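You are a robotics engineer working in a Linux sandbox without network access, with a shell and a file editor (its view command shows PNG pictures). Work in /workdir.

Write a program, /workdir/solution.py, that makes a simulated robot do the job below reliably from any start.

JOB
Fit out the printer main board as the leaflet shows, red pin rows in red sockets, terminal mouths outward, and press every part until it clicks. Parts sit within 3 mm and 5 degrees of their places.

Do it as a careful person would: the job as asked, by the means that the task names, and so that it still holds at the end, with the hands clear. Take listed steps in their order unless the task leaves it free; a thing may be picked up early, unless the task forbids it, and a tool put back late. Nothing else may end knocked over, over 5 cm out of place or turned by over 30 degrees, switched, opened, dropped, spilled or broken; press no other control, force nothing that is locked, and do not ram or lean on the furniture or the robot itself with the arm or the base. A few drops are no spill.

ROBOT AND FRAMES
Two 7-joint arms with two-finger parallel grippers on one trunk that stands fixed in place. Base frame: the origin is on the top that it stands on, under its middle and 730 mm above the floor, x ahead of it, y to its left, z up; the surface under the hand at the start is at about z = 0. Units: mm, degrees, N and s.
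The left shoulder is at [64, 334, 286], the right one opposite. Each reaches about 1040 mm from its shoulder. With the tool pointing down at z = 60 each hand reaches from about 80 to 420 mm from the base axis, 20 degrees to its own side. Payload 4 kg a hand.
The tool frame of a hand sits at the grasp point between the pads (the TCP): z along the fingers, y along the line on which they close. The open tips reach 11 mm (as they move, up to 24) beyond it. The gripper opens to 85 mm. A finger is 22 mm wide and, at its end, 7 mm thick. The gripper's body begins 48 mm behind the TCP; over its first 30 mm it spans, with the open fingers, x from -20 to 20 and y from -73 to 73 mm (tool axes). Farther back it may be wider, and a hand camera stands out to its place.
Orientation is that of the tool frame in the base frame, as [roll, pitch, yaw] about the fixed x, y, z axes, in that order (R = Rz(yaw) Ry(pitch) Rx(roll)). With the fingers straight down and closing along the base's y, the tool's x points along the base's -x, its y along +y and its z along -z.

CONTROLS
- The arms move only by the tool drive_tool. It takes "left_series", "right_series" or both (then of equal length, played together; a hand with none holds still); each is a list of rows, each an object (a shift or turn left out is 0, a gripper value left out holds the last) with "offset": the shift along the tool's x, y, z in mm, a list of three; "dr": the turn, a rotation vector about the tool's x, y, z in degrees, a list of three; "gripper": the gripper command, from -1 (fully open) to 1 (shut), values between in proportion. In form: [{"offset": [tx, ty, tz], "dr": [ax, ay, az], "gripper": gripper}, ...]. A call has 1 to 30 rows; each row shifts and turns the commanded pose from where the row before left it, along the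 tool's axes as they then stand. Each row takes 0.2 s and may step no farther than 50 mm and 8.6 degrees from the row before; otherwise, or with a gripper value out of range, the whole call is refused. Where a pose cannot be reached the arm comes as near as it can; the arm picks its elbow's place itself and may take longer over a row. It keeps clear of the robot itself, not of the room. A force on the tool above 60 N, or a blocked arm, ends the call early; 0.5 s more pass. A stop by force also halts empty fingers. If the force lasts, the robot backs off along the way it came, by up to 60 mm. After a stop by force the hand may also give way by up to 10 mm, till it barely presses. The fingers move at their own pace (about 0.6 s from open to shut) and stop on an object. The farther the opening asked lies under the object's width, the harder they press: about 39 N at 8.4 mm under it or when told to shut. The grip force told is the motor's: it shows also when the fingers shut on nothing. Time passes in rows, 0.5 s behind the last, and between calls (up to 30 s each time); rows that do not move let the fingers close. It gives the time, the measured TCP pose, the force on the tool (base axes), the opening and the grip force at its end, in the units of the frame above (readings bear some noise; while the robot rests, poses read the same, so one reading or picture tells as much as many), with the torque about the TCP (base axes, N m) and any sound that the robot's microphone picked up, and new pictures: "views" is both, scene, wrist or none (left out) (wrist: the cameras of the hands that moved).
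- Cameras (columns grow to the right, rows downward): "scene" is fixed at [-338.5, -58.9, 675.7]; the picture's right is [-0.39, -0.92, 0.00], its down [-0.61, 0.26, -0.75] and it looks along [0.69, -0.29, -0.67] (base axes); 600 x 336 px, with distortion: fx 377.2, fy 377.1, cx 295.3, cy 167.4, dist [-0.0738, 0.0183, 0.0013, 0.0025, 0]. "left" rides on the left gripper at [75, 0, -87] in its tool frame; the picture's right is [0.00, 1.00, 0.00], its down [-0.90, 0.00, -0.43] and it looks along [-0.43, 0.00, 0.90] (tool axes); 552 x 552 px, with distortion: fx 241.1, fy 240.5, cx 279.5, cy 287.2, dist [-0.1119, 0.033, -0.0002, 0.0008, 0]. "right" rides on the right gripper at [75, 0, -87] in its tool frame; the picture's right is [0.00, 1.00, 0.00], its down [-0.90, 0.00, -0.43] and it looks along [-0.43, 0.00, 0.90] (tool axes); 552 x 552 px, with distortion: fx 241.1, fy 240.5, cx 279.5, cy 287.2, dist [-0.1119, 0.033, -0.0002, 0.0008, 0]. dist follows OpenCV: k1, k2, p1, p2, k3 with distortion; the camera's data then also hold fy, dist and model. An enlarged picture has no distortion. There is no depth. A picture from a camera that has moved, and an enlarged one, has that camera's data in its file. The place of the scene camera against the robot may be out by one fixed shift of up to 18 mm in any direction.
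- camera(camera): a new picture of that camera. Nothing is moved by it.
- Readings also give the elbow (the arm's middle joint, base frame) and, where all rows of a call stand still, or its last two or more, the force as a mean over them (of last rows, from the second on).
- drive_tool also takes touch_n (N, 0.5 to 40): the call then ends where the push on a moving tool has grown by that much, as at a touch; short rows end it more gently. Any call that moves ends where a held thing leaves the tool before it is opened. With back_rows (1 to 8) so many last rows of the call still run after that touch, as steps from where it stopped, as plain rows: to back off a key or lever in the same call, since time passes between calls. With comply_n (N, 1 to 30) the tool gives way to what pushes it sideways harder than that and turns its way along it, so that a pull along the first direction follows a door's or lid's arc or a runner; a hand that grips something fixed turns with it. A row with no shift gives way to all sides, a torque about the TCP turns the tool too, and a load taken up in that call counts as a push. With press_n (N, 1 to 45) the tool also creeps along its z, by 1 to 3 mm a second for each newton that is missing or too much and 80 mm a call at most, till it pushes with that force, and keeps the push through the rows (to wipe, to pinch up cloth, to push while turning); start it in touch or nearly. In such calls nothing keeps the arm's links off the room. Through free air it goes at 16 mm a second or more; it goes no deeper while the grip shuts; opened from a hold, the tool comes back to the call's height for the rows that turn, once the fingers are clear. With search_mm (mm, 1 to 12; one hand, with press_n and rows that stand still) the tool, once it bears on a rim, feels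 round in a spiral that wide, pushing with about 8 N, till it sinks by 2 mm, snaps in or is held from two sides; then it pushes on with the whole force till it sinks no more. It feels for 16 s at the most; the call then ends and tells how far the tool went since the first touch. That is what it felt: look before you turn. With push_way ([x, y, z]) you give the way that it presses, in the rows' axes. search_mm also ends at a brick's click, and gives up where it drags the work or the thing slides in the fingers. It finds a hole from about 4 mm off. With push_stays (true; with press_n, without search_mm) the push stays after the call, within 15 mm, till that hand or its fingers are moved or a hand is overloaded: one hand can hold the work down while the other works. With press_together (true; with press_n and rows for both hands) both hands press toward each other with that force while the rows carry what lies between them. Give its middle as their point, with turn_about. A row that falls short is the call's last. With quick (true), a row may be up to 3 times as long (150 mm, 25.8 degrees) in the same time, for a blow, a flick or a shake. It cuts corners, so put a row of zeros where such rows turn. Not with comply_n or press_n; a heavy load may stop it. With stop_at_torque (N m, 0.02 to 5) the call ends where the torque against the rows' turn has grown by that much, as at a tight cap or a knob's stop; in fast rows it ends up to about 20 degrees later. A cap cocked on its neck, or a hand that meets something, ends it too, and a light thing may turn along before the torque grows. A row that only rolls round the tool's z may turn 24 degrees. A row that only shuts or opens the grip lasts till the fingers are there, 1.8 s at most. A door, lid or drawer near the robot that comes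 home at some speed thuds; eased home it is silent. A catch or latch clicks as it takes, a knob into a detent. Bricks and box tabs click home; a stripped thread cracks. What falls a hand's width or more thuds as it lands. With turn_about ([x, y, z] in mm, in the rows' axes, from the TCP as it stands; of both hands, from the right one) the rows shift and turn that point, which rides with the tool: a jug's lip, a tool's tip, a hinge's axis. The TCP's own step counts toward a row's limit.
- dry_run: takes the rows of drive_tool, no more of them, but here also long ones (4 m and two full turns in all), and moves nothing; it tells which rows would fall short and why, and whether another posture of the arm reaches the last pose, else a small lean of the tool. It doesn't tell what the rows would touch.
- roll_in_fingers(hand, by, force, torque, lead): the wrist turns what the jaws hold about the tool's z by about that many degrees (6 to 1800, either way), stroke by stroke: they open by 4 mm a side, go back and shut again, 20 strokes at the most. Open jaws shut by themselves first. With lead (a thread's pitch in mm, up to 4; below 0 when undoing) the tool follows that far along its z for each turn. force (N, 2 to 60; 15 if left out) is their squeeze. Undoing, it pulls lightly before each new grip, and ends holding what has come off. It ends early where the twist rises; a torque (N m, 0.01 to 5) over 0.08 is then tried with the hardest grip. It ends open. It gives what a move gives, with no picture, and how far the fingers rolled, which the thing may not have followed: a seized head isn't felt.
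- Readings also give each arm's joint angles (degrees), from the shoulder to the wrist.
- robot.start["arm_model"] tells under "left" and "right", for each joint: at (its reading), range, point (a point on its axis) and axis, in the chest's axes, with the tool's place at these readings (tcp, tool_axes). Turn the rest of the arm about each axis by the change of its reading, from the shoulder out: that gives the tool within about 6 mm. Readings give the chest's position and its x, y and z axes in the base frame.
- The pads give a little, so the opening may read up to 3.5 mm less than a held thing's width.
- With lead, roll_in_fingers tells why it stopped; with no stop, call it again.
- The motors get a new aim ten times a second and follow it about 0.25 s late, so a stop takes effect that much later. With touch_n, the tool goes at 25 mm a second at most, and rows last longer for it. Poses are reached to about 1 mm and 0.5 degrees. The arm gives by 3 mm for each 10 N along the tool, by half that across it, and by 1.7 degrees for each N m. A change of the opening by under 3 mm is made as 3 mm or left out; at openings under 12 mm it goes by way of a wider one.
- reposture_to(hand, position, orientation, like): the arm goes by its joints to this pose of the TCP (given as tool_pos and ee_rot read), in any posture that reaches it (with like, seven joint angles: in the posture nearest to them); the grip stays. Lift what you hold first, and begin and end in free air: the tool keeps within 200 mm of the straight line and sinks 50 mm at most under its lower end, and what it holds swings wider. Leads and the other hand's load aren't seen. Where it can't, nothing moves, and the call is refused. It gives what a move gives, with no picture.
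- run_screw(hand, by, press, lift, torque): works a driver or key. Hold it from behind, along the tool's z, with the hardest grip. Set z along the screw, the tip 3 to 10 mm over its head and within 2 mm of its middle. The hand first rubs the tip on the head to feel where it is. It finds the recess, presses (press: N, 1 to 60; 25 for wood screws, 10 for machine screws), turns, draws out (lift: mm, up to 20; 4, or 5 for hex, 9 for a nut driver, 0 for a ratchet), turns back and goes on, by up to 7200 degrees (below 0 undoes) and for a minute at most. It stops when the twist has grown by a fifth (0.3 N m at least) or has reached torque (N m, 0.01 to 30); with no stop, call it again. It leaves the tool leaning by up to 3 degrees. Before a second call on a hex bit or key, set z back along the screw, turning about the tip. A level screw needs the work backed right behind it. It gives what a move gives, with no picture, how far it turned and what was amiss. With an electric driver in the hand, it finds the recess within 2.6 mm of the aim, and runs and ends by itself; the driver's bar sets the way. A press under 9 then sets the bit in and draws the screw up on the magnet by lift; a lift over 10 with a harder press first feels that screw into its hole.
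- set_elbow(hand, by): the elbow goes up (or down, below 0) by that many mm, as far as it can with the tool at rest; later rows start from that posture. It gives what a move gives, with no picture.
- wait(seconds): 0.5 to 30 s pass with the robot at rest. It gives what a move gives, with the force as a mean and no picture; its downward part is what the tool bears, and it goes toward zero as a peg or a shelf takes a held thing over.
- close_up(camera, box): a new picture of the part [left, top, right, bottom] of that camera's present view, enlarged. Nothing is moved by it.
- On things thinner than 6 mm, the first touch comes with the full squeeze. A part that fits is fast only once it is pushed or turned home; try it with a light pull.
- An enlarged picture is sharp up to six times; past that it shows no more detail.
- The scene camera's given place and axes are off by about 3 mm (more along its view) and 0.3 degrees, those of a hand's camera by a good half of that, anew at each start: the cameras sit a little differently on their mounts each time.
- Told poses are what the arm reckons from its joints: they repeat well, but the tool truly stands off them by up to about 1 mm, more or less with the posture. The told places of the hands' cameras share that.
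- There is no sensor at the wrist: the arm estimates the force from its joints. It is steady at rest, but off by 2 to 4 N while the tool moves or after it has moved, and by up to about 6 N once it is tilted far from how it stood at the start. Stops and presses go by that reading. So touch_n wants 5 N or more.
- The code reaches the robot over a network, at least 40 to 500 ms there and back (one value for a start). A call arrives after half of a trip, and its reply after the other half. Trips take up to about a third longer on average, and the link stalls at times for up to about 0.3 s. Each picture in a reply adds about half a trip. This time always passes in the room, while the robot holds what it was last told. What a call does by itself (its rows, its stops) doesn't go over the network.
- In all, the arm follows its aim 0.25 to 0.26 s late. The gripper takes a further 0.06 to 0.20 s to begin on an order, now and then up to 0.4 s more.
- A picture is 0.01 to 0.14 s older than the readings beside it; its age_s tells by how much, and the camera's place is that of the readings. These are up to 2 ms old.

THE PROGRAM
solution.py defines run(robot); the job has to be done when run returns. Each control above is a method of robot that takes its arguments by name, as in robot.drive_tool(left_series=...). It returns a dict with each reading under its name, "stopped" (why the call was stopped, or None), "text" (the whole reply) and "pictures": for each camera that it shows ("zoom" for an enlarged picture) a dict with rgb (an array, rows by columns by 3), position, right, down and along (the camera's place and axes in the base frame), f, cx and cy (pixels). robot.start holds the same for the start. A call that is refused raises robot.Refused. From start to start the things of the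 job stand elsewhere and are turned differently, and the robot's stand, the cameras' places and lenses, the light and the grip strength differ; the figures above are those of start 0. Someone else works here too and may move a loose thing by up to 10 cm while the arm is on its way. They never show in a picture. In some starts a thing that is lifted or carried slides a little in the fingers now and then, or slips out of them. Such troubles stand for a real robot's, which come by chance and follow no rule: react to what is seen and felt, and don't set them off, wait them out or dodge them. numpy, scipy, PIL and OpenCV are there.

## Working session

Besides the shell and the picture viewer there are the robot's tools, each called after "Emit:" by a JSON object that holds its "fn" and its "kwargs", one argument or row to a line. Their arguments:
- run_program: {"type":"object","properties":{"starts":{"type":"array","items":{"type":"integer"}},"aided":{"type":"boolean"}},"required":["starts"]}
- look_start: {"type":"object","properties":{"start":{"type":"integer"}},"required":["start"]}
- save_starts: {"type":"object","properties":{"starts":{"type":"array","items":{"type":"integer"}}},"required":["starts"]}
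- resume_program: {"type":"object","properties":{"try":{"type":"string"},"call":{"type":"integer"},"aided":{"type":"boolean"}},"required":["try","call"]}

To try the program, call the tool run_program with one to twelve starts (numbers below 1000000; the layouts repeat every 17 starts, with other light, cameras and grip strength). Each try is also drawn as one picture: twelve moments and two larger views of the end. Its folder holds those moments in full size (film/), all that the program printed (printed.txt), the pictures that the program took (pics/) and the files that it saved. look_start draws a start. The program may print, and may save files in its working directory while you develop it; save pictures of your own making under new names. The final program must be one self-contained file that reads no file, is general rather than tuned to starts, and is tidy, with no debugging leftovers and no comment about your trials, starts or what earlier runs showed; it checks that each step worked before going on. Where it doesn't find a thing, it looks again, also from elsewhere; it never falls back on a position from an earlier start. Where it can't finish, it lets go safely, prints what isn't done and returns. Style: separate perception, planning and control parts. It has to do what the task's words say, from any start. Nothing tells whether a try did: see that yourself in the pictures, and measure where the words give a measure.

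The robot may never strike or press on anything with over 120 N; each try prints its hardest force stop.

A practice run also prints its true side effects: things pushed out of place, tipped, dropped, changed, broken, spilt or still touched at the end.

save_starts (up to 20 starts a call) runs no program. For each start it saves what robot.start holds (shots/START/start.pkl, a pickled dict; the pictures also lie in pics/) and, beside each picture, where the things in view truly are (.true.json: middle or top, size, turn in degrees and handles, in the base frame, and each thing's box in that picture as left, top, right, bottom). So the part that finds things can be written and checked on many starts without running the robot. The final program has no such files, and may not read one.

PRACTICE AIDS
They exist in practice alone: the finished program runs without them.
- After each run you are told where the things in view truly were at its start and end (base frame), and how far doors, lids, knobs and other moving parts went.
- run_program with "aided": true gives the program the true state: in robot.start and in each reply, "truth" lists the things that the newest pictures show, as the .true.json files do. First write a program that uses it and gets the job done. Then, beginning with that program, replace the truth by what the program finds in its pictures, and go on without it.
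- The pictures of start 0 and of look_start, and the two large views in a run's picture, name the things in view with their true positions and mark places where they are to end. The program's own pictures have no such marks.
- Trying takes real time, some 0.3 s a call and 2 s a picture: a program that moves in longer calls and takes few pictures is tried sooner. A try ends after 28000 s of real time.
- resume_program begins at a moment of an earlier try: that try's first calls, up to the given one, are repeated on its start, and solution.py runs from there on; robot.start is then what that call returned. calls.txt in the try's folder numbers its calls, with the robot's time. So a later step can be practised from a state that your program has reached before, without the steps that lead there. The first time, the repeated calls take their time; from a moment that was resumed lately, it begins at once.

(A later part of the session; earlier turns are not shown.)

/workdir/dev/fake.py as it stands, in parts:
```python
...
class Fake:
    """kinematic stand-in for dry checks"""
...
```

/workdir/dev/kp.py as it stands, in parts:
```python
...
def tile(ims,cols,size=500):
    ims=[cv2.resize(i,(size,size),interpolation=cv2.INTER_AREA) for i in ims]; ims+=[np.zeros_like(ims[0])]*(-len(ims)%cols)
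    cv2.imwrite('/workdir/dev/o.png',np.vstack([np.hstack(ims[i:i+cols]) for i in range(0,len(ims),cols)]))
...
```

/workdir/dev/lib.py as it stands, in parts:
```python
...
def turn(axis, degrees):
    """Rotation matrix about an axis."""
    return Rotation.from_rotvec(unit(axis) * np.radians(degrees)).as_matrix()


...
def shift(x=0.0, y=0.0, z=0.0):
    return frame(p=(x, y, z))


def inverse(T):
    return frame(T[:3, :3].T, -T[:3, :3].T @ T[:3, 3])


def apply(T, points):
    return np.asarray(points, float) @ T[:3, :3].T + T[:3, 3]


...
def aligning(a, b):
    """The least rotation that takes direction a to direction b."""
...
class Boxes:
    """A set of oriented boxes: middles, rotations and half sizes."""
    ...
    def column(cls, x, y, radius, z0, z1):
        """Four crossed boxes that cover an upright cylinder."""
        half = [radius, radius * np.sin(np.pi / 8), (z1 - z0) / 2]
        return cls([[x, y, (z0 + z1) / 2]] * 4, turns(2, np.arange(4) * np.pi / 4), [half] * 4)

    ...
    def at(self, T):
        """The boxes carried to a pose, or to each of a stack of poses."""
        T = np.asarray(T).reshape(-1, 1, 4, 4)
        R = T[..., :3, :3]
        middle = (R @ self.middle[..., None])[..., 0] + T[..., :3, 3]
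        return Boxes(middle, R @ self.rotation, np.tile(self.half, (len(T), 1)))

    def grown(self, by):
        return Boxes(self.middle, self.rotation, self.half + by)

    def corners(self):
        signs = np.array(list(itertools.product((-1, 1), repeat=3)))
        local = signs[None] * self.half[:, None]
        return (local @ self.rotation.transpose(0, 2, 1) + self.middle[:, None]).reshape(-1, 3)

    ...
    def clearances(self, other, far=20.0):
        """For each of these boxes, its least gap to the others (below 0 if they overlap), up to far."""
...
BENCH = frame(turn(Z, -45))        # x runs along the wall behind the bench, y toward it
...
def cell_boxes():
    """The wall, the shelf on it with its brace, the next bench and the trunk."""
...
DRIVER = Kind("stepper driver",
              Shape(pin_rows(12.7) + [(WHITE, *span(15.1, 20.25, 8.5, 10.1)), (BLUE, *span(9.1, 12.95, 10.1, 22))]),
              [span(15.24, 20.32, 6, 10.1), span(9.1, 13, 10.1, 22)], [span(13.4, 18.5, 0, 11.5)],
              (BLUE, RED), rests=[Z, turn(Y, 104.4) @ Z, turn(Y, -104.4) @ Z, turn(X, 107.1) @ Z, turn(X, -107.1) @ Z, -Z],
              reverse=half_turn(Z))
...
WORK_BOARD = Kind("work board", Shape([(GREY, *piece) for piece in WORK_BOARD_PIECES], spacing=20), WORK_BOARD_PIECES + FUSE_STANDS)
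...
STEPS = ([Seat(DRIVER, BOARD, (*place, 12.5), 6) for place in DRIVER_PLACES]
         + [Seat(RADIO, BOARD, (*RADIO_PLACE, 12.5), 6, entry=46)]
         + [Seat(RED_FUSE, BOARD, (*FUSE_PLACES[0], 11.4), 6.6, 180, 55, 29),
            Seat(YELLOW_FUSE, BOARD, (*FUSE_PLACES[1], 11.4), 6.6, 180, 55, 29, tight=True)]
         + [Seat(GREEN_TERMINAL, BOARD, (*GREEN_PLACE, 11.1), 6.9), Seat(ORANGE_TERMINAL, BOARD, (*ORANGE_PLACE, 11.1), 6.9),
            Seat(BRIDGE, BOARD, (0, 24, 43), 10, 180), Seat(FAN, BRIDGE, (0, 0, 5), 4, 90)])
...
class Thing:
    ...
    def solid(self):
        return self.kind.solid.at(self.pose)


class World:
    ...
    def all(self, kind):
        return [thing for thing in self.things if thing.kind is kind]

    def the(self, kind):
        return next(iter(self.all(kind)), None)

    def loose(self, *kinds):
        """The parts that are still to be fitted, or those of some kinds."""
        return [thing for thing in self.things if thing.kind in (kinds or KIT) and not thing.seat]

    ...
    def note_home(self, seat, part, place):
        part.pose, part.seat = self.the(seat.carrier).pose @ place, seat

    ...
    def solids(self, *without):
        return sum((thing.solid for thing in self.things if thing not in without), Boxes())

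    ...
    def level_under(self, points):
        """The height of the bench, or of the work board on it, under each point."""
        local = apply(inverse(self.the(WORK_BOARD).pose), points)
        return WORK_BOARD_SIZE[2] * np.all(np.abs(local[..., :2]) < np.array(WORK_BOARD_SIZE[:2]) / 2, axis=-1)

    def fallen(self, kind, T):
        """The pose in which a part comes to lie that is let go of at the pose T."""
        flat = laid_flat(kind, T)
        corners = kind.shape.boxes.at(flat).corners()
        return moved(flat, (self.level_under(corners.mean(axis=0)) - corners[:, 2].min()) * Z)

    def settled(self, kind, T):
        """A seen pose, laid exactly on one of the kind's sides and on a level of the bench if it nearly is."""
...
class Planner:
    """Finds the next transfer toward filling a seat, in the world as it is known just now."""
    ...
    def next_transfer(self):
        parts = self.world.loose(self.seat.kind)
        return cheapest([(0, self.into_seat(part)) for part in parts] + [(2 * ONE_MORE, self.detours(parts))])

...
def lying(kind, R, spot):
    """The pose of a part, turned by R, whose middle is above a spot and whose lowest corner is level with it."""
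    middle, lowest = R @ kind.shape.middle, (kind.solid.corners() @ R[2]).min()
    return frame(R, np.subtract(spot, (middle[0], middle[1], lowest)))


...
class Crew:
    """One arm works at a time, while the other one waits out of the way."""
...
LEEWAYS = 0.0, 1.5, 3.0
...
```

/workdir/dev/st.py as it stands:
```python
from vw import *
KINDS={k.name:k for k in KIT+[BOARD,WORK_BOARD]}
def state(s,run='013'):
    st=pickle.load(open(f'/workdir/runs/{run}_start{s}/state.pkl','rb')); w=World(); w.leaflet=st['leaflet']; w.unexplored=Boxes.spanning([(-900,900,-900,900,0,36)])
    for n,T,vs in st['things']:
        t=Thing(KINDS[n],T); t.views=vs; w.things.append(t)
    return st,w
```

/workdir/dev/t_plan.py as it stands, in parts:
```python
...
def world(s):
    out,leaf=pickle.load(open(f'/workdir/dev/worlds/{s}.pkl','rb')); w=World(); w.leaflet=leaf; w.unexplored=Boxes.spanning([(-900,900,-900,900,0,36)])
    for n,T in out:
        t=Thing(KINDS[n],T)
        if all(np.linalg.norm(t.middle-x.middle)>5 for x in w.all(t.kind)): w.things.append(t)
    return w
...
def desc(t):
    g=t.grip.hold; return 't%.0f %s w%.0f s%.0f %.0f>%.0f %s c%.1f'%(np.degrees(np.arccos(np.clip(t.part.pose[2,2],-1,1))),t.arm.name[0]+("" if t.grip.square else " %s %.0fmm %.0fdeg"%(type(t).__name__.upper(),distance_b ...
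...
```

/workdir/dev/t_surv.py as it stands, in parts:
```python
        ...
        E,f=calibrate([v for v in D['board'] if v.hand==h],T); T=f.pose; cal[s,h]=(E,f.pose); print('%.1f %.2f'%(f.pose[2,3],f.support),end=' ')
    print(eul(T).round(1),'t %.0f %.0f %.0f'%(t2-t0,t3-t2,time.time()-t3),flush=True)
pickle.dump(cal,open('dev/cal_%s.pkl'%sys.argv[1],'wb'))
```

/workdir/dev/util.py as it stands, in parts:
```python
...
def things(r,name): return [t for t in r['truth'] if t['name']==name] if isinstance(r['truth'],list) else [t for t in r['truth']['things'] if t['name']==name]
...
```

```bash
cd /workdir; cat src/50_grips.py; cat dev/top.py
```

```text
# ======================================================================
# Planning: grips
# ======================================================================

SIDE_GAP = 3.0          # between each pad and the part, on the way in and out
TIPS = (0, 6, 12)       # degrees by which a part may be left to drop onto its side


class Grip:
    """A part's pose in the tool frame, with the opening in the grip and on the way in."""

    def __init__(self, hold, width, opening, square):
        self.hold, self.tool, self.width, self.opening = hold, inverse(hold), width, opening
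        self.square = square        # whether the pads lie flat on two of the part's sides

    def hand(self, picking):
        """The room that the hand takes as it closes on the part, or as it lets go of it."""
        return hand_boxes(self.width, self.opening if picking else self.width + 2 * SIDE_GAP)

    def squeezed(self, hold, middle):
        """The pose in the tool frame that a part takes as the pads close on it: square with them, and midway between."""
        R = aligning(hold[:3, :3] @ self.hold[1, :3], Y) @ hold[:3, :3]
        return frame(R, np.where(Y, apply(self.hold, middle), apply(hold, middle)) - R @ middle)


class Grips:
    """Many ways in which the pads can take a kind of part.

    Each has a cost that grows as the pads hold less surely, the tool's slant from the part's axis, and a family of
    grips that differ from it only by a shift.
    """

    def __init__(self, kind, rows, square):
        rows = [(frame(turn(Z, roll)) @ holds, *rest) for holds, *rest in rows for roll in (0, 180)]
        self.holds, self.widths, self.openings, self.costs, self.slants = map(np.concatenate, zip(*rows))
        self.families = np.repeat(np.arange(len(rows)), [len(row[0]) for row in rows])
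        self.kind, self.square, self.tools, self.every = kind, square, np.linalg.inv(self.holds), np.arange(len(self.holds))

    def __getitem__(self, i):
        return Grip(self.holds[i], self.widths[i], self.openings[i], self.square)

    def by_width(self, which):
        """Masks that split some grips into groups of one width, each with one of its grips."""
        sizes = self.widths[which] + 1j * self.openings[which]
        return [(sizes == size, self[which[i]]) for size, i in zip(*np.unique(sizes, return_index=True))]

    def heights(self, which, ups):
        """For some grips and upward ways in the part's frame, how far above the part's origin each box of the hand is."""
        result = np.zeros((len(which), len(hand_boxes(0))))
        for some, grip in self.by_width(which):
            holds, boxes = self.holds[which[some]], grip.hand(False)
            up = (holds[:, :3, :3] @ np.broadcast_to(ups, (len(which), 3))[some, :, None])[..., 0]
            result[some] = up @ boxes.middle.T - np.abs(up) @ boxes.half.T - np.sum(up * holds[:, :3, 3], axis=1)[:, None]
        return result

    def on_sides(self):
        """For each side that the part may lie on in the open: each grip's cost of taking it, and of setting it down.

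        It may be set down a little tipped, which spares the hand some lean; its upward way then comes third.
        """
        corners, ahead, result = self.kind.solid.corners(), self.tools[:, :3, 2], []
        for rest in self.kind.rests:
            away = unit(ahead - np.outer(ahead @ rest, rest))
            ups, costs = np.array([unit(rest - np.tan(np.radians(tip)) * away) for tip in TIPS]), []
            for tip, up in zip(TIPS, ups):
                room = self.heights(self.every, up) - (up @ corners.T).min(axis=1)[:, None]
                room[:, :2] -= 1
                costs.append(crowding_cost(np.minimum(room, 6)) + lean_cost(-np.sum(ahead * up, axis=1)) + (tip / 10) ** 2)
            result.append((costs[0], np.min(costs, axis=0), ups[np.argmin(costs, axis=0), self.every]))
        return result

    def crowding(self, which, pose, obstacles, picking, way=Z):
        """For some grips on the part at a pose, a cost for the hand's nearness to things on its way in or out."""
        costs = np.zeros(len(which))
        near = obstacles[obstacles.distances(pose[:3, 3])[0] < 330]
        for group, grip in self.by_width(which):
            boxes = grip.hand(picking)
            for height in (0, 12, 30):
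                some = np.nonzero(group & np.isfinite(costs))[0]
                room = boxes.at(moved(pose, height * way) @ self.tools[which[some]]).clearances(near, 6)
                costs[some] = np.maximum(costs[some], crowding_cost(room.reshape(len(some), len(boxes))))
        return costs

    def best_of_families(self, which, costs, count):
        """The places in a selection of grips of the few cheapest ones in each family, the cheapest first."""
        order = np.lexsort((costs, self.families[which]))
        families = self.families[which[order]]
        order = order[(np.arange(len(order)) - np.searchsorted(families, families) < count) & np.isfinite(costs[order])]
        return order[np.argsort(costs[order])]


def lean_cost(uprightness):
    """A cost for the tool's lean, from its cosine."""
    return (np.degrees(np.arccos(np.clip(uprightness, -1, 1))) / 58) ** 6


def crowding_cost(room):
    """From the room that each box of a hand has (pads first), a cost, which is endless if they would touch."""
    pads, rest = room[:, :2].min(axis=1), room[:, 2:].min(axis=1)
    return np.where((pads > 0.3) & (rest > 1.5), 0.8 / np.maximum(pads + 0.5, 0.1) + 2.5 / np.maximum(rest, 0.1), np.inf)


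def from_side(kind, closing, angle):
    """The grips that close along one of the part's axes and come from one direction."""
    across, corners, cell = np.cross(closing, Z), kind.solid.corners(), max(0.5, kind.shape.radius / 80)
    a, z = np.meshgrid(*(np.arange((corners @ way).min() + cell / 2, (corners @ way).max(), cell) for way in (across, Z)))
    cells = a.reshape(-1, 1) * across + z.reshape(-1, 1) * Z
    thickness, firm = (np.max((boxes.distances(cells) == 0) * 2 * (boxes.half @ closing), axis=1)
                       for boxes in (kind.solid, kind.body))
    ahead = turn(closing, angle) @ -Z
    side = np.cross(closing, ahead)
    s, t = cells @ side, cells @ ahead
    first, last = t[thickness > 0].min(), t[thickness > 0].max()
    middles, tips = np.arange(-26, 27, 2.0), np.arange(first + 2, min(last + 2, first + 26), 1.0)

    def under_pad(weights, margin):
        return (weights * (np.abs(s - middles[:, None]) < PAD_HALF_WIDTH + margin)) @ (t[:, None] < tips + margin)

    width, patch, deep, lever = np.zeros((4, len(middles), len(tips)))
    for level in np.unique(thickness[thickness > 0]):
        met, face = under_pad(1.0 * (thickness == level), 1.7) > 0, 1.0 * (firm > level - 0.5)
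        count = under_pad(face, -1)
        width[met], patch[met], deep[met] = level, count[met] * cell ** 2, under_pad(face, -3)[met] * cell ** 2
        lever[met] = (under_pad(face * (cells @ across), -1) / np.maximum(count, 1))[met]
    i, j = np.nonzero((patch > 5) & (width < FULL_OPENING - 10))
    holds = np.tile(frame(np.stack([side, closing, ahead])), (len(i), 1, 1))
    holds[:, 0, 3], holds[:, 2, 3] = -middles[i], tip_reach(width[i, j]) - tips[j]
    centring = (middles[i] - kind.shape.middle @ side) / PAD_HALF_WIDTH
    costs = 45 / (patch + deep)[i, j] + (lever[i, j] / 5) ** 2 + 0.5 * centring ** 2
    return holds, width[i, j], np.full(len(i), thickness.max() + 2 * SIDE_GAP), costs, np.full(len(i), abs(angle))


@functools.cache
def grips_of(kind):
    """The grips that lie flat on two sides of a kind of part."""
    return Grips(kind, [from_side(kind, closing, angle) for closing in (X, Y) for angle in np.arange(-172.5, 181, 7.5)], True)


def rough_grips(part):
    """Grips from all around on a part as it lies, also over its edges, which do to get it out of a corner."""
    kind, up, rows = part.kind, part.pose[2, :3], []
    level = kind.shape.boxes.at(part.pose).corners()[:, 2].min()
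    points, flat = kind.shape.skin[0], min(np.eye(3), key=lambda axis: abs(axis @ up))
    start = np.degrees(np.arctan2(*(part.pose[:3, :3] @ flat)[1::-1]))
    for yaw, tilt, lean in itertools.product(range(0, 180, 15), (0, -12, 12, -24, 24), range(-60, 61, 12)):
        R = turn(Z, start + yaw) @ turn(X, 180 + tilt) @ turn(Y, lean)
        p = (apply(part.pose, points) - part.middle) @ R
        spread = np.abs(p[:, 1]).max() + SIDE_GAP + PAD_THICKNESS
        deepest = (part.middle[2] - level - 1 - spread * abs(R[2, 1]) - PAD_HALF_WIDTH * abs(R[2, 0])) / -R[2, 2]
        found = []
        for aside, less, gap in itertools.product((0, -6, 6), (0, 4), (SIDE_GAP, SIDE_GAP / 2)):
            tip = min(deepest + aside * R[2, 0] / -R[2, 2], p[:, 2].max(), p[:, 2].min() + 24) - less
            under = p[(np.abs(p[:, 0] - aside) < PAD_HALF_WIDTH - 1) & (p[:, 2] < tip - 0.7)]
            if len(under) < len(p) / 3:
                continue
            low, high = under[:, 1].min(), under[:, 1].max()
            ends = under[under[:, 1] > high - 0.8], under[under[:, 1] < low + 0.8]
            if min((end @ R[2]).max() for end in ends) + part.middle[2] < level + 2.8:
                continue        # a pad would ride up over so low an edge
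            skew, middle = np.degrees(np.arccos(unit(ends[0].mean(axis=0) - ends[1].mean(axis=0))[1])), (low + high) / 2
            width = 2 * np.ceil(np.abs(p[:, 1] - middle).max())
            tool = frame(R, part.middle + R @ (aside, middle, tip - tip_reach(width)))
            cost = (skew / 18) ** 2 + len(p) / len(under) + (tilt / 15) ** 2 + 3 / gap + (min(yaw % 90, -yaw % 90) / 25) ** 2
            if skew < 35 and width + 2 * gap < FULL_OPENING:
                found.append((inverse(tool) @ part.pose, width, width + 2 * gap, cost, 90))
        if found:
            rows.append([np.array(column) for column in zip(*found)])
    return Grips(kind, rows, False) if rows else None


@functools.cache
def seat_grips(seat, pose_index):
    """The grips whose pads stay clear of the bare carrier when a part is in a seat, and their costs."""
    grips, pose = grips_of(seat.kind), seat.poses[pose_index]
    which = np.nonzero(grips.slants <= seat.slant)[0]
    solid = seat.carrier.solid.grown(0.8) + Boxes.spanning([(-200, 200, -200, 200, -20, 0)])
    room = np.full((len(which), 3), 6.0)
    for some, grip in grips.by_width(which):
        room[some, :2] = grip.hand(False)[:2].at(pose @ grips.tools[which[some]]).clearances(solid, 6).reshape(-1, 2)
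    costs = crowding_cost(room) + (grips.slants[which] / 16) ** 2 + 0.5 * (grips.slants[which] > 0)
    return which[np.isfinite(costs)], costs[np.isfinite(costs)]
from t_plan import *
def top(w,centre,r=110,size=500,extra=None):
    im=np.full((size,size,3),235,np.uint8); k=size/2/r
    def px(p): q=apply(inverse(BENCH),p); return np.stack([(q[...,0]-centre[0])*k+size/2,size/2-(q[...,1]-centre[1])*k],-1)
    def draw(B,col,fill=True):
        for i in range(len(B)):
            h=cv2.convexHull(px(B[i:i+1].corners()).astype(np.float32)).astype(np.int32)
            cv2.fillPoly(im,[h],col) if fill else cv2.polylines(im,[h],True,col,1)
    draw(w.the(WORK_BOARD).solid[:1],(200,200,200)); draw(w.the(WORK_BOARD).solid[1:],(120,120,120)); draw(w.leaflet[:1],(255,200,200),False)
    low=w.leaflet[:1].corners(); low=low[low[:,2]<60]; cv2.polylines(im,[cv2.convexHull(px(low).astype(np.float32)).astype(np.int32)],True,(255,0,0),1)
    C={RED:(0,0,220),YELLOW:(0,210,230),LIME:(60,200,60),GREEN:(40,100,20),ORANGE:(0,120,255),BLUE:(255,100,0),NAVY:(120,30,0),BLACK:(20,20,20),GREY:(130,130,130),WHITE:(255,255,255),GOLD:(0,170,200)}
    for t in w.things:
        if t.kind is WORK_BOARD: continue
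        B=t.kind.shape.boxes.at(t.pose)
        for i in np.argsort([B[i:i+1].corners()[:,2].max() for i in range(len(B))]): draw(B[i:i+1],C[t.kind.shape.colours[i]])
    if extra is not None: draw(extra,(200,0,200),False)
    for g in range(-300,900,50):
        cv2.putText(im,str(g),(int((g-centre[0])*k+size/2),size-4),0,0.4,(0,0,0)); cv2.putText(im,str(g),(2,int(size/2-(g-centre[1])*k)),0,0.4,(0,0,0))
    return im
if __name__=='__main__':
    ims=[]
    for s,kind,i in ((2,YELLOW_FUSE,0),(11,YELLOW_FUSE,0),(11,RED_FUSE,0),(15,RED_FUSE,0),(9,DRIVER,None),(4,RED_FUSE,0)):
        w=world(s); p=w.all(kind)[i] if i is not None else max(w.all(kind),key=lambda t:apply(inverse(BENCH),t.middle)[1])
        im=top(w,apply(inverse(BENCH),p.middle),90,460); cv2.putText(im,'%s %s z%.0f'%(s,kind.name,p.middle[2]),(40,16),0,0.6,(0,0,0),2); ims.append(im)
    cv2.imwrite('/workdir/dev/o.png',np.vstack([np.hstack(ims[:3]),np.hstack(ims[3:])]))
```

View /workdir/runs/039_start2055/film.png

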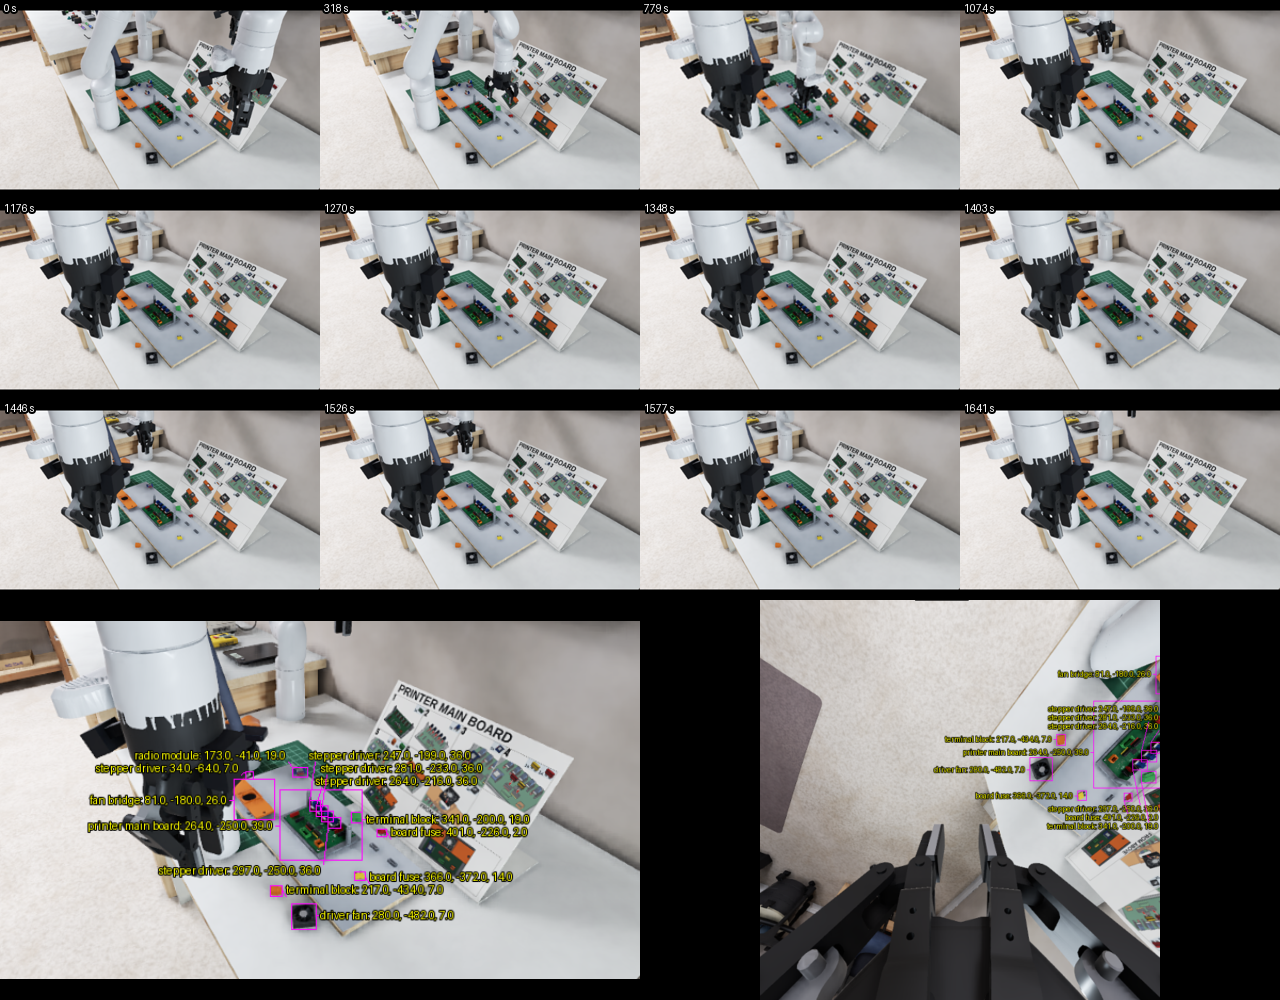

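```bash
cd /workdir; sed -n 230,400p runs/039_start2055/calls.txt | awk '{printf "%s:%s:%s ", $1,$2,substr($4,1,3)}'
```

```text
230:537.4:dri 231:538.5:dri 232:539.9:dri 233:540.1:clo 234:540.6:cam 235:544.1:rep 236:549.2:rep 237:552.0:rep 238:554.9:rep 239:555.1:clo 240:556.2:dri 241:558.8:dri 242:559.9:dri 243:561.5:dri 244:564.8:rep 245:565.6:dri 246:566.5:dri 247:567.7:dri 248:567.9:cam 249:570.7:rep 250:570.9:clo 251:571.2:cam 252:574.3:rep 253:574.4:clo 254:577.4:rep 255:581.4:rep 256:583.3:rep 257:583.5:clo 258:585.0:cam 259:590.4:rep 260:593.0:rep 261:595.2:rep 262:601.4:rep 263:603.8:rep 264:605.1:dri 265:605.2:clo 266:606.3:dri 267:609.5:dri 268:610.6:dri 269:612.6:dri 270:615.5:rep 271:618.3:rep 272:619.1:dri 273:620.0:dri 274:621.5:dri 275:621.7:cam 276:628.4:rep 277:628.6:clo 278:628.9:cam 279:632.1:rep 280:632.3:clo 281:641.5:rep 282:642.6:rep 283:642.8:clo 284:644.4:cam 285:648.8:rep 286:654.5:rep 287:658.2:rep 288:659.4:dri 289:659.6:clo 290:660.6:dri 291:663.3:dri 292:664.5:dri 293:666.2:dri 294:668.1:rep 295:672.3:rep 296:673.3:rep 297:673.5:clo 298:674.8:dri 299:677.2:dri 300:679.9:dri 301:681.0:dri 302:682.8:dri 303:683.0:clo 304:683.5:cam 305:687.2:dri 306:691.6:rep 307:695.2:rep 308:697.6:rep 309:712.6:rep 310:712.8:clo 311:713.9:dri 312:716.8:dri 313:717.8:dri 314:719.5:dri 315:723.8:rep 316:728.4:rep 317:730.3:rep 318:730.5:clo 319:731.5:dri 320:734.0:dri 321:736.5:dri 322:737.5:dri 323:739.2:dri 324:739.3:clo 325:739.7:cam 326:744.6:rep 327:747.8:rep 328:749.8:rep 329:754.5:rep 330:755.7:rep 331:755.8:clo 332:757.1:dri 333:759.3:dri 334:760.6:dri 335:762.0:dri 336:763.9:rep 337:765.8:rep 338:767.7:rep 339:769.7:rep 340:769.8:clo 341:771.1:dri 342:772.6:dri 343:777.5:dri 344:778.8:dri 345:780.0:dri 346:781.3:dri 347:782.5:dri 348:784.6:dri 349:785.9:dri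 350:787.3:dri 351:787.5:clo 352:788.1:cam 353:792.3:rep 354:793.4:dri 355:793.5:clo 356:794.6:dri 357:800.8:dri 358:802.1:dri 359:805.5:dri 360:807.0:rep 361:807.8:dri 362:810.3:dri 363:813.1:dri 364:814.6:dri 365:816.5:dri 366:816.6:clo 367:817.0:cam 368:819.2:dri 369:822.9:rep 370:829.9:rep 371:835.2:rep 372:837.1:rep 373:837.3:clo 374:838.4:dri 375:841.0:dri 376:842.3:dri 377:843.9:dri 378:846.9:rep 379:850.6:rep 380:854.0:rep 381:855.2:rep 382:855.4:clo 383:856.5:dri 384:858.9:dri 385:861.5:dri 386:862.6:dri 387:864.2:dri 388:864.4:clo 389:864.9:cam 390:867.2:rep 391:870.5:rep 392:874.3:rep 393:875.4:rep 394:875.6:clo 395:876.7:dri 396:878.9:dri 397:880.2:dri 398:881.6:dri 399:884.0:rep 400:885.6:rep 
```

```bash
cd /workdir/dev; export OMP_NUM_THREADS=1; sed -n 1,141p ../src/12_parts.py | grep -n "rests\|DRIVER\|unsteady" ; cat > t94.py <<'E'
from top import *
import lib
np.set_printoptions(precision=1,suppress=True,linewidth=200)
def setup(place,R,kind=DRIVER,s=15):
    w=world(s); ds=w.all(DRIVER)
    if kind is DRIVER:
        for d,seat in zip(ds[1:],STEPS): w.note_home(seat,d,seat.poses[0])
        seat=STEPS[4]; p=ds[0]
    else:
        seat=[x for x in STEPS if x.kind is kind][0]; p=w.all(kind)[0]
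        for st in STEPS[:STEPS.index(seat)]: w.note_home(st,w.loose(st.kind)[0],st.poses[0])
    p.pose=w.fallen(kind,lying(kind,R,(*place,0)))
    return w,seat,p
if __name__=='__main__':
  for side,rest in enumerate(DRIVER.rests):
    for yaw in (-28,62,152,242):
        w,seat,p=setup((34,-64),turn(Z,yaw)@aligning(rest,Z)); c=Crew(Fake(15),w); t0=time.time()
        t=Planner(c,seat).next_transfer(); print(side,rest,yaw,p.middle,t and desc(t),'%.0fs'%(time.time()-t0),flush=True)
E
timeout 550 python3 t94.py
```

```text
10:    """A kind of thing: how it looks, the room it takes, the sides (their normals) it can lie on, and unsteady ones.
18:    def __init__(self, name, shape, body, pins=(), marks=(), period=360, twins=(), rests=(Z,), ways=ANY_WAY,
19:                 press_points=None, reverse=None, front=None, unsteady=()):
24:        self.rests, self.unsteady, self.ways = rests, unsteady, ways
49:                (colour,), 180, [half_turn(X, 12.75)], [turn(X, 86.6) @ Z, turn(X, -86.6) @ Z], unsteady=[-Z])
62:                marks=(colour,), period=180, rests=[Z, Y, -Y, X, -X, -Z], reverse=half_turn(Z), front=front)
72:DRIVER = Kind("stepper driver",
75:              (BLUE, RED), rests=[Z, turn(Y, 104.4) @ Z, turn(Y, -104.4) @ Z, turn(X, 107.1) @ Z, turn(X, -107.1) @ Z, -Z],
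80:             (NAVY,), rests=[Z, turn(Y, 82.6) @ Z, turn(Y, -82.6) @ Z, -Z], reverse=half_turn(Z))
89:           [span(40, 40, 0, 14)], [], (BLACK,), 90, rests=[Z, X, -X, Y, -Y, -Z], reverse=half_turn(X, 6.85))
91:DRIVER_PLACES = [(x, 24) for x in (-48, -24, 0, 24, 48)]
98:               for (x, y), apart in [(place, 12.7) for place in DRIVER_PLACES] + [(RADIO_PLACE, 22.86)]
131:STEPS = ([Seat(DRIVER, BOARD, (*place, 12.5), 6) for place in DRIVER_PLACES]
138:CUES = {NAVY: [DRIVER, RADIO], ORANGE: [BRIDGE, ORANGE_TERMINAL], YELLOW: [YELLOW_FUSE], LIME: [GREEN_TERMINAL],
139:        BLACK: [FAN], RED: [RED_FUSE, DRIVER, RADIO]}
0 [0. 0. 1.] -28 [ 34. -64.  11.] t0 l ROUGH tl-12 w28 s38 38>38 [201  20] c40.1 4s
0 [0. 0. 1.] 62 [ 34. -64.  11.] t0 l w9 s60 60>54 [121  21] c14.4 2s
0 [0. 0. 1.] 152 [ 34. -64.  11.] t0 l ROUGH tl-12 w28 s38 38>38 [201  20] c38.7 2s
0 [0. 0. 1.] 242 [ 34. -64.  11.] t0 l w9 s60 60>54 [121  21] c14.0 2s
1 [ 1.   0.  -0.2] -28 [ 34.  -64.    7.1] None 6s
1 [ 1.   0.  -0.2] 62 [ 34.  -64.    7.1] None 5s
1 [ 1.   0.  -0.2] 152 [ 34.  -64.    7.1] None 6s
1 [ 1.   0.  -0.2] 242 [ 34.  -64.    7.1] None 6s
2 [-1.   0.  -0.2] -28 [ 34.  -64.    7.1] None 6s
2 [-1.   0.  -0.2] 62 [ 34.  -64.    7.1] None 6s
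2 [-1.   0.  -0.2] 152 [ 34.  -64.    7.1] None 6s
2 [-1.   0.  -0.2] 242 [ 34.  -64.    7.1] None 5s
3 [ 0.  -1.  -0.3] -28 [ 34.  -64.    9.4] t107 l ROUGH tl-12 w26 s112 38>38 [127  12] c38.4 2s
3 [ 0.  -1.  -0.3] 62 [ 34.  -64.    9.4] t107 l ROUGH tl-12 w26 s143 38>38 [207  29] c39.2 2s
3 [ 0.  -1.  -0.3] 152 [ 34.  -64.    9.4] t107 l ROUGH tl-12 w30 s98 49>49 [195  28] c38.0 2s
3 [ 0.  -1.  -0.3] 242 [ 34.  -64.    9.4] t107 l ROUGH tl-12 w20 s58 49>49 [153  14] c39.7 2s
4 [ 0.   1.  -0.3] -28 [ 34.  -64.    9.4] t107 l ROUGH tl-12 w30 s98 49>49 [195  28] c38.1 2s
4 [ 0.   1.  -0.3] 62 [ 34.  -64.    9.4] t107 l ROUGH tl-12 w22 s58 49>49 [153  14] c39.0 2s
4 [ 0.   1.  -0.3] 152 [ 34.  -64.    9.4] t107 l ROUGH tl-12 w26 s112 38>38 [127  12] c38.5 2s
4 [ 0.   1.  -0.3] 242 [ 34.  -64.    9.4] t107 l ROUGH tl-12 w22 s156 49>49 [169  26] c39.0 2s
5 [-0. -0. -1.] -28 [ 34. -64.  11.] t180 l ROUGH tl-12 w26 s142 38>38 [201  20] c37.7 2s
5 [-0. -0. -1.] 62 [ 34. -64.  11.] t180 l w15 s128 52>-20 [228  53] c28.7 1s
5 [-0. -0. -1.] 152 [ 34. -64.  11.] t180 l ROUGH tl-12 w26 s142 38>38 [201  20] c37.6 2s
5 [-0. -0. -1.] 242 [ 34. -64.  11.] t180 l w15 s128 52>-20 [228  53] c28.7 1s
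```

```bash
cd /workdir/dev; export OMP_NUM_THREADS=1; cat > t95.py <<'E'
from top import *
import lib
np.set_printoptions(precision=0,suppress=True,linewidth=200)
def case(i):
    rng=np.random.default_rng(i); s=int(rng.choice([0,1,2,3,4,5,6,7,8,9,10,11,12,14,15]))
    k=int(rng.choice([0,2,4,4,5,6,7,8,9,11])); seat=STEPS[k]; kind=seat.kind; w=world(s)
    for st in STEPS[:k]:
        if w.loose(st.kind): w.note_home(st,w.loose(st.kind)[0],st.poses[0])
    if not w.loose(kind): return None
    p=w.loose(kind)[0]
    for other in w.loose(kind)[1:]: w.things.remove(other)
    wb=w.the(WORK_BOARD); 
    while True:
        uv=rng.uniform((-330,-180),(300,190)); spot=apply(wb.pose,(*uv,0))
        R=turn(Z,rng.uniform(0,360))@aligning(kind.rests[rng.integers(len(kind.rests))],Z)
        p.pose=w.fallen(kind,lying(kind,R,spot))
        real=w.solids(p)+w.leaflet.grown(-3)+cell_boxes().grown(-4)+Boxes.column(64,-334,46,0,300)
        lv=w.level_under(p.solid.corners())
        if lv.min()==lv.max() and p.solid.at(shift(z=1.5)).clearances(real).min()>0.3: break
    return s,w,seat,p
def solve(s,w,seat,p,verbose=False):
    c=Crew(Fake(s),w); out=[]
    for n in range(8):
        for lw in LEEWAYS:
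            w.leeway=lw; t=Planner(c,seat).next_transfer()
            if t: break
        if not t: return False,out
        out.append(('L%.0f '%lw if lw else '')+('' if t.part.kind is seat.kind else t.part.kind.name+' ')+desc(t))
        if t.seat: return True,out
        t.part.pose=w.settled(t.part.kind,w.fallen(t.part.kind,t.goal))
    return False,out+['LOOP']
if __name__=='__main__':
    a=sys.argv[1:]; ids=range(*map(int,a[1:])) if a[0]=='r' else map(int,a)
    for i in ids:
        x=case(i)
        if not x: continue
        s,w,seat,p=x; m=apply(inverse(BENCH),p.middle); t0=time.time(); ok,out=solve(*x)
        print(i,'OK ' if ok else 'BAD',s,seat.kind.name.replace(' ','_'),'%.0f %.0f %.0f'%tuple(m),'%.0fs'%(time.time()-t0),' | '.join(out),flush=True)
E
nohup python3 t95.py r 0 400 2 > map_a.txt 2>&1 &
nohup python3 t95.py r 1 400 2 > map_b.txt 2>&1 &
sleep 570; cat map_a.txt map_b.txt | wc -l; grep -h BAD map_?.txt | cut -c1-200
```

```text
353
118 BAD 5 fan 44 70 20 27s 
160 BAD 0 red_fuse 249 -49 14 19s 
232 BAD 9 red_fuse 194 -52 14 19s 
240 BAD 14 yellow_fuse 42 -52 2 17s 
342 BAD 11 red_fuse 318 -128 2 16s 
27 BAD 0 yellow_fuse 218 -134 2 23s 
107 BAD 1 yellow_fuse 68 -25 2 19s 
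```

```bash
cd /workdir/dev; sleep 100; export OMP_NUM_THREADS=1; cat map_a.txt map_b.txt | wc -l; grep -h BAD map_?.txt | cut -c1-200; echo; grep -h "DRAG\|SWEEP" map_?.txt | cut -c1-220; cat > t96.py <<'E'
from t95 import *
ims=[]
for i in map(int,sys.argv[1:]):
    s,w,seat,p=case(i); c=Crew(Fake(s),w); m=apply(inverse(BENCH),p.middle)
    im=top(w,m,90,420,cell_boxes()[4:]+c.arms['right'].reach.base); cv2.putText(im,'%d %s'%(i,seat.kind.name),(30,16),0,0.5,(0,0,0),1); ims.append(im)
from kp import tile
tile(ims,4,420)
E
python3 t96.py $(grep -h BAD map_?.txt | cut -d' ' -f1)
```

```text
385
118 BAD 5 fan 44 70 20 27s 
160 BAD 0 red_fuse 249 -49 14 19s 
232 BAD 9 red_fuse 194 -52 14 19s 
240 BAD 14 yellow_fuse 42 -52 2 17s 
342 BAD 11 red_fuse 318 -128 2 16s 
27 BAD 0 yellow_fuse 218 -134 2 23s 
107 BAD 1 yellow_fuse 68 -25 2 19s 

6 OK  6 red_fuse 449 -136 2 6s t87 l SWEEP 13mm 15deg w0 s99 12>12 [ 432 -124] c65.8 | t87 r w19 s23 64>-23 board c16.7
16 OK  8 red_fuse 35 145 2 8s t87 l SWEEP 11mm 15deg w0 s95 -8>-8 [ 30 159] c61.5 | t87 l w19 s82 4>-2 [246  88] c27.5 | t87 l w19 s30 57>-30 board c13.5
92 OK  6 yellow_fuse 69 -51 2 10s t87 l DRAG 70mm 0deg w0 s90 -12>-12 [  60 -130] c67.5 | t87 l w19 s82 4>-2 [249  75] c26.8 | t87 l w19 s82 4>-2 [226  87] c25.7 | t87 l w19 s30 57>-30 board c14.0
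130 OK  10 radio_module 69 -67 7 8s t180 l DRAG 45mm 0deg w0 s168 -12>-12 [  50 -108] c63.8 | t180 l ROUGH tl0 w26 s180 0>0 [180  20] c35.8 | t180 r w34 s135 -45>46 [585  -4] c26.0 | t83 l w34 s23 60>-22 board c8.0
140 OK  9 yellow_fuse 411 82 14 9s t87 l DRAG 12mm 0deg w0 s75 -12>-12 [420  99] c65.5 | t87 l w19 s82 -4>2 [225  88] c26.2 | t87 l w19 s30 57>-30 board c13.9
202 OK  2 stepper_driver 300 122 11 6s t0 l DRAG 12mm 0deg w0 s12 -12>-12 [296 133] c63.2 | t0 l w13 s0 -0>-0 board c2.7
278 OK  7 yellow_fuse 100 -62 14 3s t87 l DRAG 14mm 20deg w0 s99 -12>-12 [104 -70] c67.0 | t87 l w19 s98 -11>-5 [241 103] c28.0 | t87 l w19 s30 57>-30 board c13.9
284 OK  3 yellow_fuse 192 -43 14 5s t87 l DRAG 45mm 0deg w0 s88 12>12 [205   0] c66.6 | t87 l w19 s82 4>-2 [247  89] c26.3 | t87 l w19 s30 57>-30 board c13.9
298 OK  7 red_fuse 402 -142 2 4s t87 l SWEEP 26mm 15deg w0 s75 -12>-12 [ 404 -127] c65.2 | t87 l w19 s82 -4>2 [129  29] c26.4 | t87 l w19 s30 57>-30 board c13.1
354 OK  10 yellow_fuse 280 126 2 5s t87 l SWEEP 23mm 15deg w0 s87 -0>-0 [307 148] c66.7 | t87 l w19 s60 -27>-21 [225  88] c29.2 | t87 l w19 s30 57>-30 board c14.0
7 OK  15 yellow_fuse 571 -178 2 5s t87 r SWEEP 25mm 0deg w0 s87 -0>-0 [ 570 -212] c58.6 | t87 r w19 s30 57>-30 board c14.5
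121 OK  4 yellow_fuse 199 130 2 6s t87 l DRAG 5mm 60deg w0 s72 20>20 [204 144] c67.0 | t87 l w19 s75 -12>-6 [121  44] c27.1 | t87 l w19 s30 57>-30 board c13.4
123 OK  0 yellow_fuse 54 -97 2 14s t87 l SWEEP 45mm 0deg w0 s87 -12>-12 [  85 -133] c58.9 | t87 l w19 s82 -4>2 [245  89] c26.4 | t87 l w19 s30 57>-30 board c13.8
213 OK  2 yellow_fuse 464 -30 14 3s t87 l SWEEP 25mm 0deg w0 s87 -0>-0 [459 -64] c58.6 | t87 l w19 s82 4>-2 [132  15] c27.6 | t87 l w19 s30 57>-30 board c13.4
259 OK  3 red_fuse 554 -136 2 3s t87 r SWEEP 12mm 0deg w0 s87 -0>-0 [ 535 -145] c58.7 | t87 r w19 s30 57>-30 board c14.0
267 OK  8 red_fuse 265 124 2 5s t87 l DRAG 16mm 40deg w0 s98 -12>-12 [275 118] c67.4 | t87 l w19 s82 4>-2 [230  77] c25.1 | t87 r w19 s23 64>-22 board c13.6
351 OK  8 yellow_fuse 338 -128 2 10s t87 l DRAG 20mm 40deg w0 s97 -32>-32 [ 369 -128] c75.5 | t87 l DRAG 11mm 20deg w0 s108 -32>-32 [ 377 -130] c69.8 | t87 r w19 s120 -33>-27 [580 -50] c32.5 | t87 r w19 s23 64>-22 board 
```

View /workdir/dev/o.png

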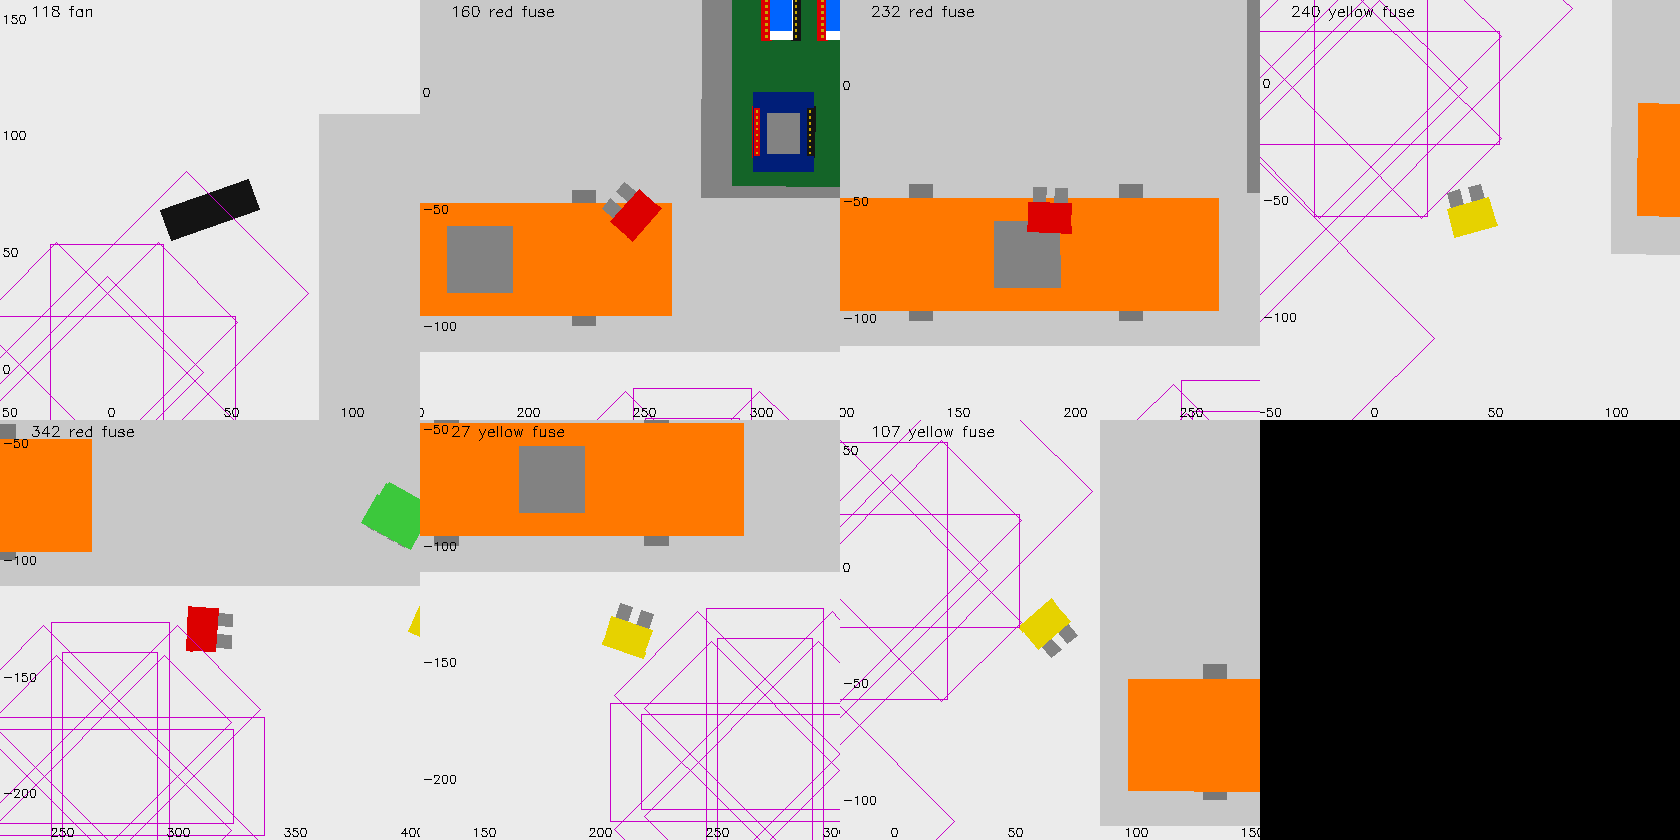

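```bash
cd /workdir/dev; sed -n 1,88p ../src/05_boxes.py; sed -n 20,95p ../src/00_head.py
```

```text
class Boxes:
    """A set of oriented boxes: middles, rotations and half sizes."""

    def __init__(self, middle=(), rotation=(), half=()):
        self.middle = np.asarray(middle, float).reshape(-1, 3)
        self.rotation = np.asarray(rotation, float).reshape(-1, 3, 3)
        self.half = np.asarray(half, float).reshape(-1, 3)

    @classmethod
    def spanning(cls, spans):
        """From rows of (x0, x1, y0, y1, z0, z1)."""
        s = np.sort(np.asarray(spans, float).reshape(-1, 3, 2), axis=2)
        return cls(s.mean(axis=2), np.tile(np.eye(3), (len(s), 1, 1)), (s[:, :, 1] - s[:, :, 0]) / 2)

    @classmethod
    def column(cls, x, y, radius, z0, z1):
        """Four crossed boxes that cover an upright cylinder."""
        half = [radius, radius * np.sin(np.pi / 8), (z1 - z0) / 2]
        return cls([[x, y, (z0 + z1) / 2]] * 4, turns(2, np.arange(4) * np.pi / 4), [half] * 4)

    def __len__(self):
        return len(self.middle)

    def __add__(self, other):
        return Boxes(np.vstack([self.middle, other.middle]), np.vstack([self.rotation, other.rotation]),
                     np.vstack([self.half, other.half]))

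    def __getitem__(self, which):
        return Boxes(self.middle[which], self.rotation[which], self.half[which])

    def at(self, T):
        """The boxes carried to a pose, or to each of a stack of poses."""
        T = np.asarray(T).reshape(-1, 1, 4, 4)
        R = T[..., :3, :3]
        middle = (R @ self.middle[..., None])[..., 0] + T[..., :3, 3]
        return Boxes(middle, R @ self.rotation, np.tile(self.half, (len(T), 1)))

    def grown(self, by):
        return Boxes(self.middle, self.rotation, self.half + by)

    def corners(self):
        signs = np.array(list(itertools.product((-1, 1), repeat=3)))
        local = signs[None] * self.half[:, None]
        return (local @ self.rotation.transpose(0, 2, 1) + self.middle[:, None]).reshape(-1, 3)

    def distances(self, points):
        """Distance of each point to each box (zero inside)."""
        points = np.reshape(points, (-1, 3))
        local = (points[None] - self.middle[:, None]) @ self.rotation
        return np.linalg.norm(np.maximum(np.abs(local) - self.half[:, None], 0), axis=2).T

    def clearances(self, other, far=20.0):
        """For each of these boxes, its least gap to the others (below 0 if they overlap), up to far."""
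        result = np.full(len(self), float(far))
        if not len(other) or not len(self):
            return result
        reach = np.linalg.norm(self.half, axis=1)
        i, j = np.nonzero(other.distances(self.middle) < reach[:, None] + far)
        if not len(i):
            return result
        back = self.rotation[i].transpose(0, 2, 1)
        R = back @ other.rotation[j]
        t = (back @ (other.middle[j] - self.middle[i])[..., None])[..., 0]
        a, b, size = self.half[i], other.half[j], np.abs(R)
        gap = np.maximum((np.abs(t) - a - (size @ b[..., None])[..., 0]).max(axis=1),
                         (np.abs(t[:, None] @ R) - a[:, None] @ size - b[:, None])[:, 0].max(axis=1))
        n, p = [1, 2, 0], [2, 0, 1]
        cross = (np.abs(t[:, p, None] * R[:, n] - t[:, n, None] * R[:, p])
                 - a[:, n, None] * size[:, p] - a[:, p, None] * size[:, n]
                 - b[:, None, n] * size[:, :, p] - b[:, None, p] * size[:, :, n])
        length = np.sqrt(np.maximum(1 - R ** 2, 0))
        cross = np.where(length > 0.02, cross / np.maximum(length, 0.02), -np.inf)
        np.minimum.at(result, i, np.maximum(gap, cross.max(axis=(1, 2))))
        return result

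    def entries(self, origin, directions):
        """Where rays origin + t * direction enter each box: t (inf if they miss), rays by boxes."""
        start = ((origin - self.middle)[:, None] @ self.rotation)
        way = directions[None] @ self.rotation
        with np.errstate(divide="ignore", invalid="ignore"):
            step = 1 / np.where(np.abs(way) < 1e-9, 1e-9, way)
        centre, spread = -start * step, np.abs(step) * self.half[:, None]
        near, far = centre - spread, centre + spread
        near = np.maximum(np.maximum(near[..., 0], near[..., 1]), near[..., 2])
        far = np.minimum(np.minimum(far[..., 0], far[..., 1]), far[..., 2])
        return np.where((near < far) & (near > 0), near, np.inf).T


    return v / np.maximum(np.linalg.norm(v, axis=-1, keepdims=True), 1e-12)


def turn(axis, degrees):
    """Rotation matrix about an axis."""
    return Rotation.from_rotvec(unit(axis) * np.radians(degrees)).as_matrix()


def turns(index, radians):
    """Stack of rotation matrices about one coordinate axis."""
    c, s = np.cos(radians), np.sin(radians)
    a, b = (index + 1) % 3, (index + 2) % 3
    R = np.zeros(np.shape(radians) + (3, 3))
    R[..., index, index] = 1
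    R[..., a, a], R[..., a, b], R[..., b, a], R[..., b, b] = c, -s, s, c
    return R


def frame(R=None, p=(0, 0, 0)):
    """Homogeneous transform from a rotation and a place."""
    T = np.eye(4)
    if R is not None:
        T[:3, :3] = R
    T[:3, 3] = p
    return T


def shift(x=0.0, y=0.0, z=0.0):
    return frame(p=(x, y, z))


def inverse(T):
    return frame(T[:3, :3].T, -T[:3, :3].T @ T[:3, 3])


def apply(T, points):
    return np.asarray(points, float) @ T[:3, :3].T + T[:3, 3]


def moved(T, by):
    """The pose T, shifted in the base frame."""
    return frame(T[:3, :3], T[:3, 3] + by)


def angle_between(Ta, Tb):
    c = (np.trace(Ta[:3, :3].T @ Tb[:3, :3]) - 1) / 2
    return float(np.degrees(np.arccos(np.clip(c, -1, 1))))


def distance_between(Ta, Tb):
    return float(np.linalg.norm(Ta[:3, 3] - Tb[:3, 3]))


def blend(Ta, Tb, share):
    """The pose a share of the way from Ta to Tb."""
    vec = Rotation.from_matrix(Ta[:3, :3].T @ Tb[:3, :3]).as_rotvec()
    R = Ta[:3, :3] @ Rotation.from_rotvec(vec * share).as_matrix()
    return frame(R, Ta[:3, 3] + (Tb[:3, 3] - Ta[:3, 3]) * share)


def aligning(a, b):
    """The least rotation that takes direction a to direction b."""
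    a, b = unit(a), unit(b)
    axis = np.cross(a, b)
    if np.linalg.norm(axis) < 1e-9:
        if a @ b > 0:
            return np.eye(3)
        axis = np.cross(a, X if abs(a[0]) < 0.9 else Y)
    return turn(axis, np.degrees(np.arccos(np.clip(a @ b, -1, 1))))


def pointing_down(yaw, lean=0.0):
    """Tool orientation: fingers down, camera toward the yaw, leaning about the closing line."""
    return turn(Z, yaw) @ turn(X, 180) @ turn(Y, lean)
```

```bash
cd /workdir; diff -r src dev/src_bak14 && echo "src unchanged"; cmp solution.py dev/solution_038.py && echo "solution is the run-039 version"; pgrep -af t95 | head
```

```text
src unchanged
solution is the run-039 version
```

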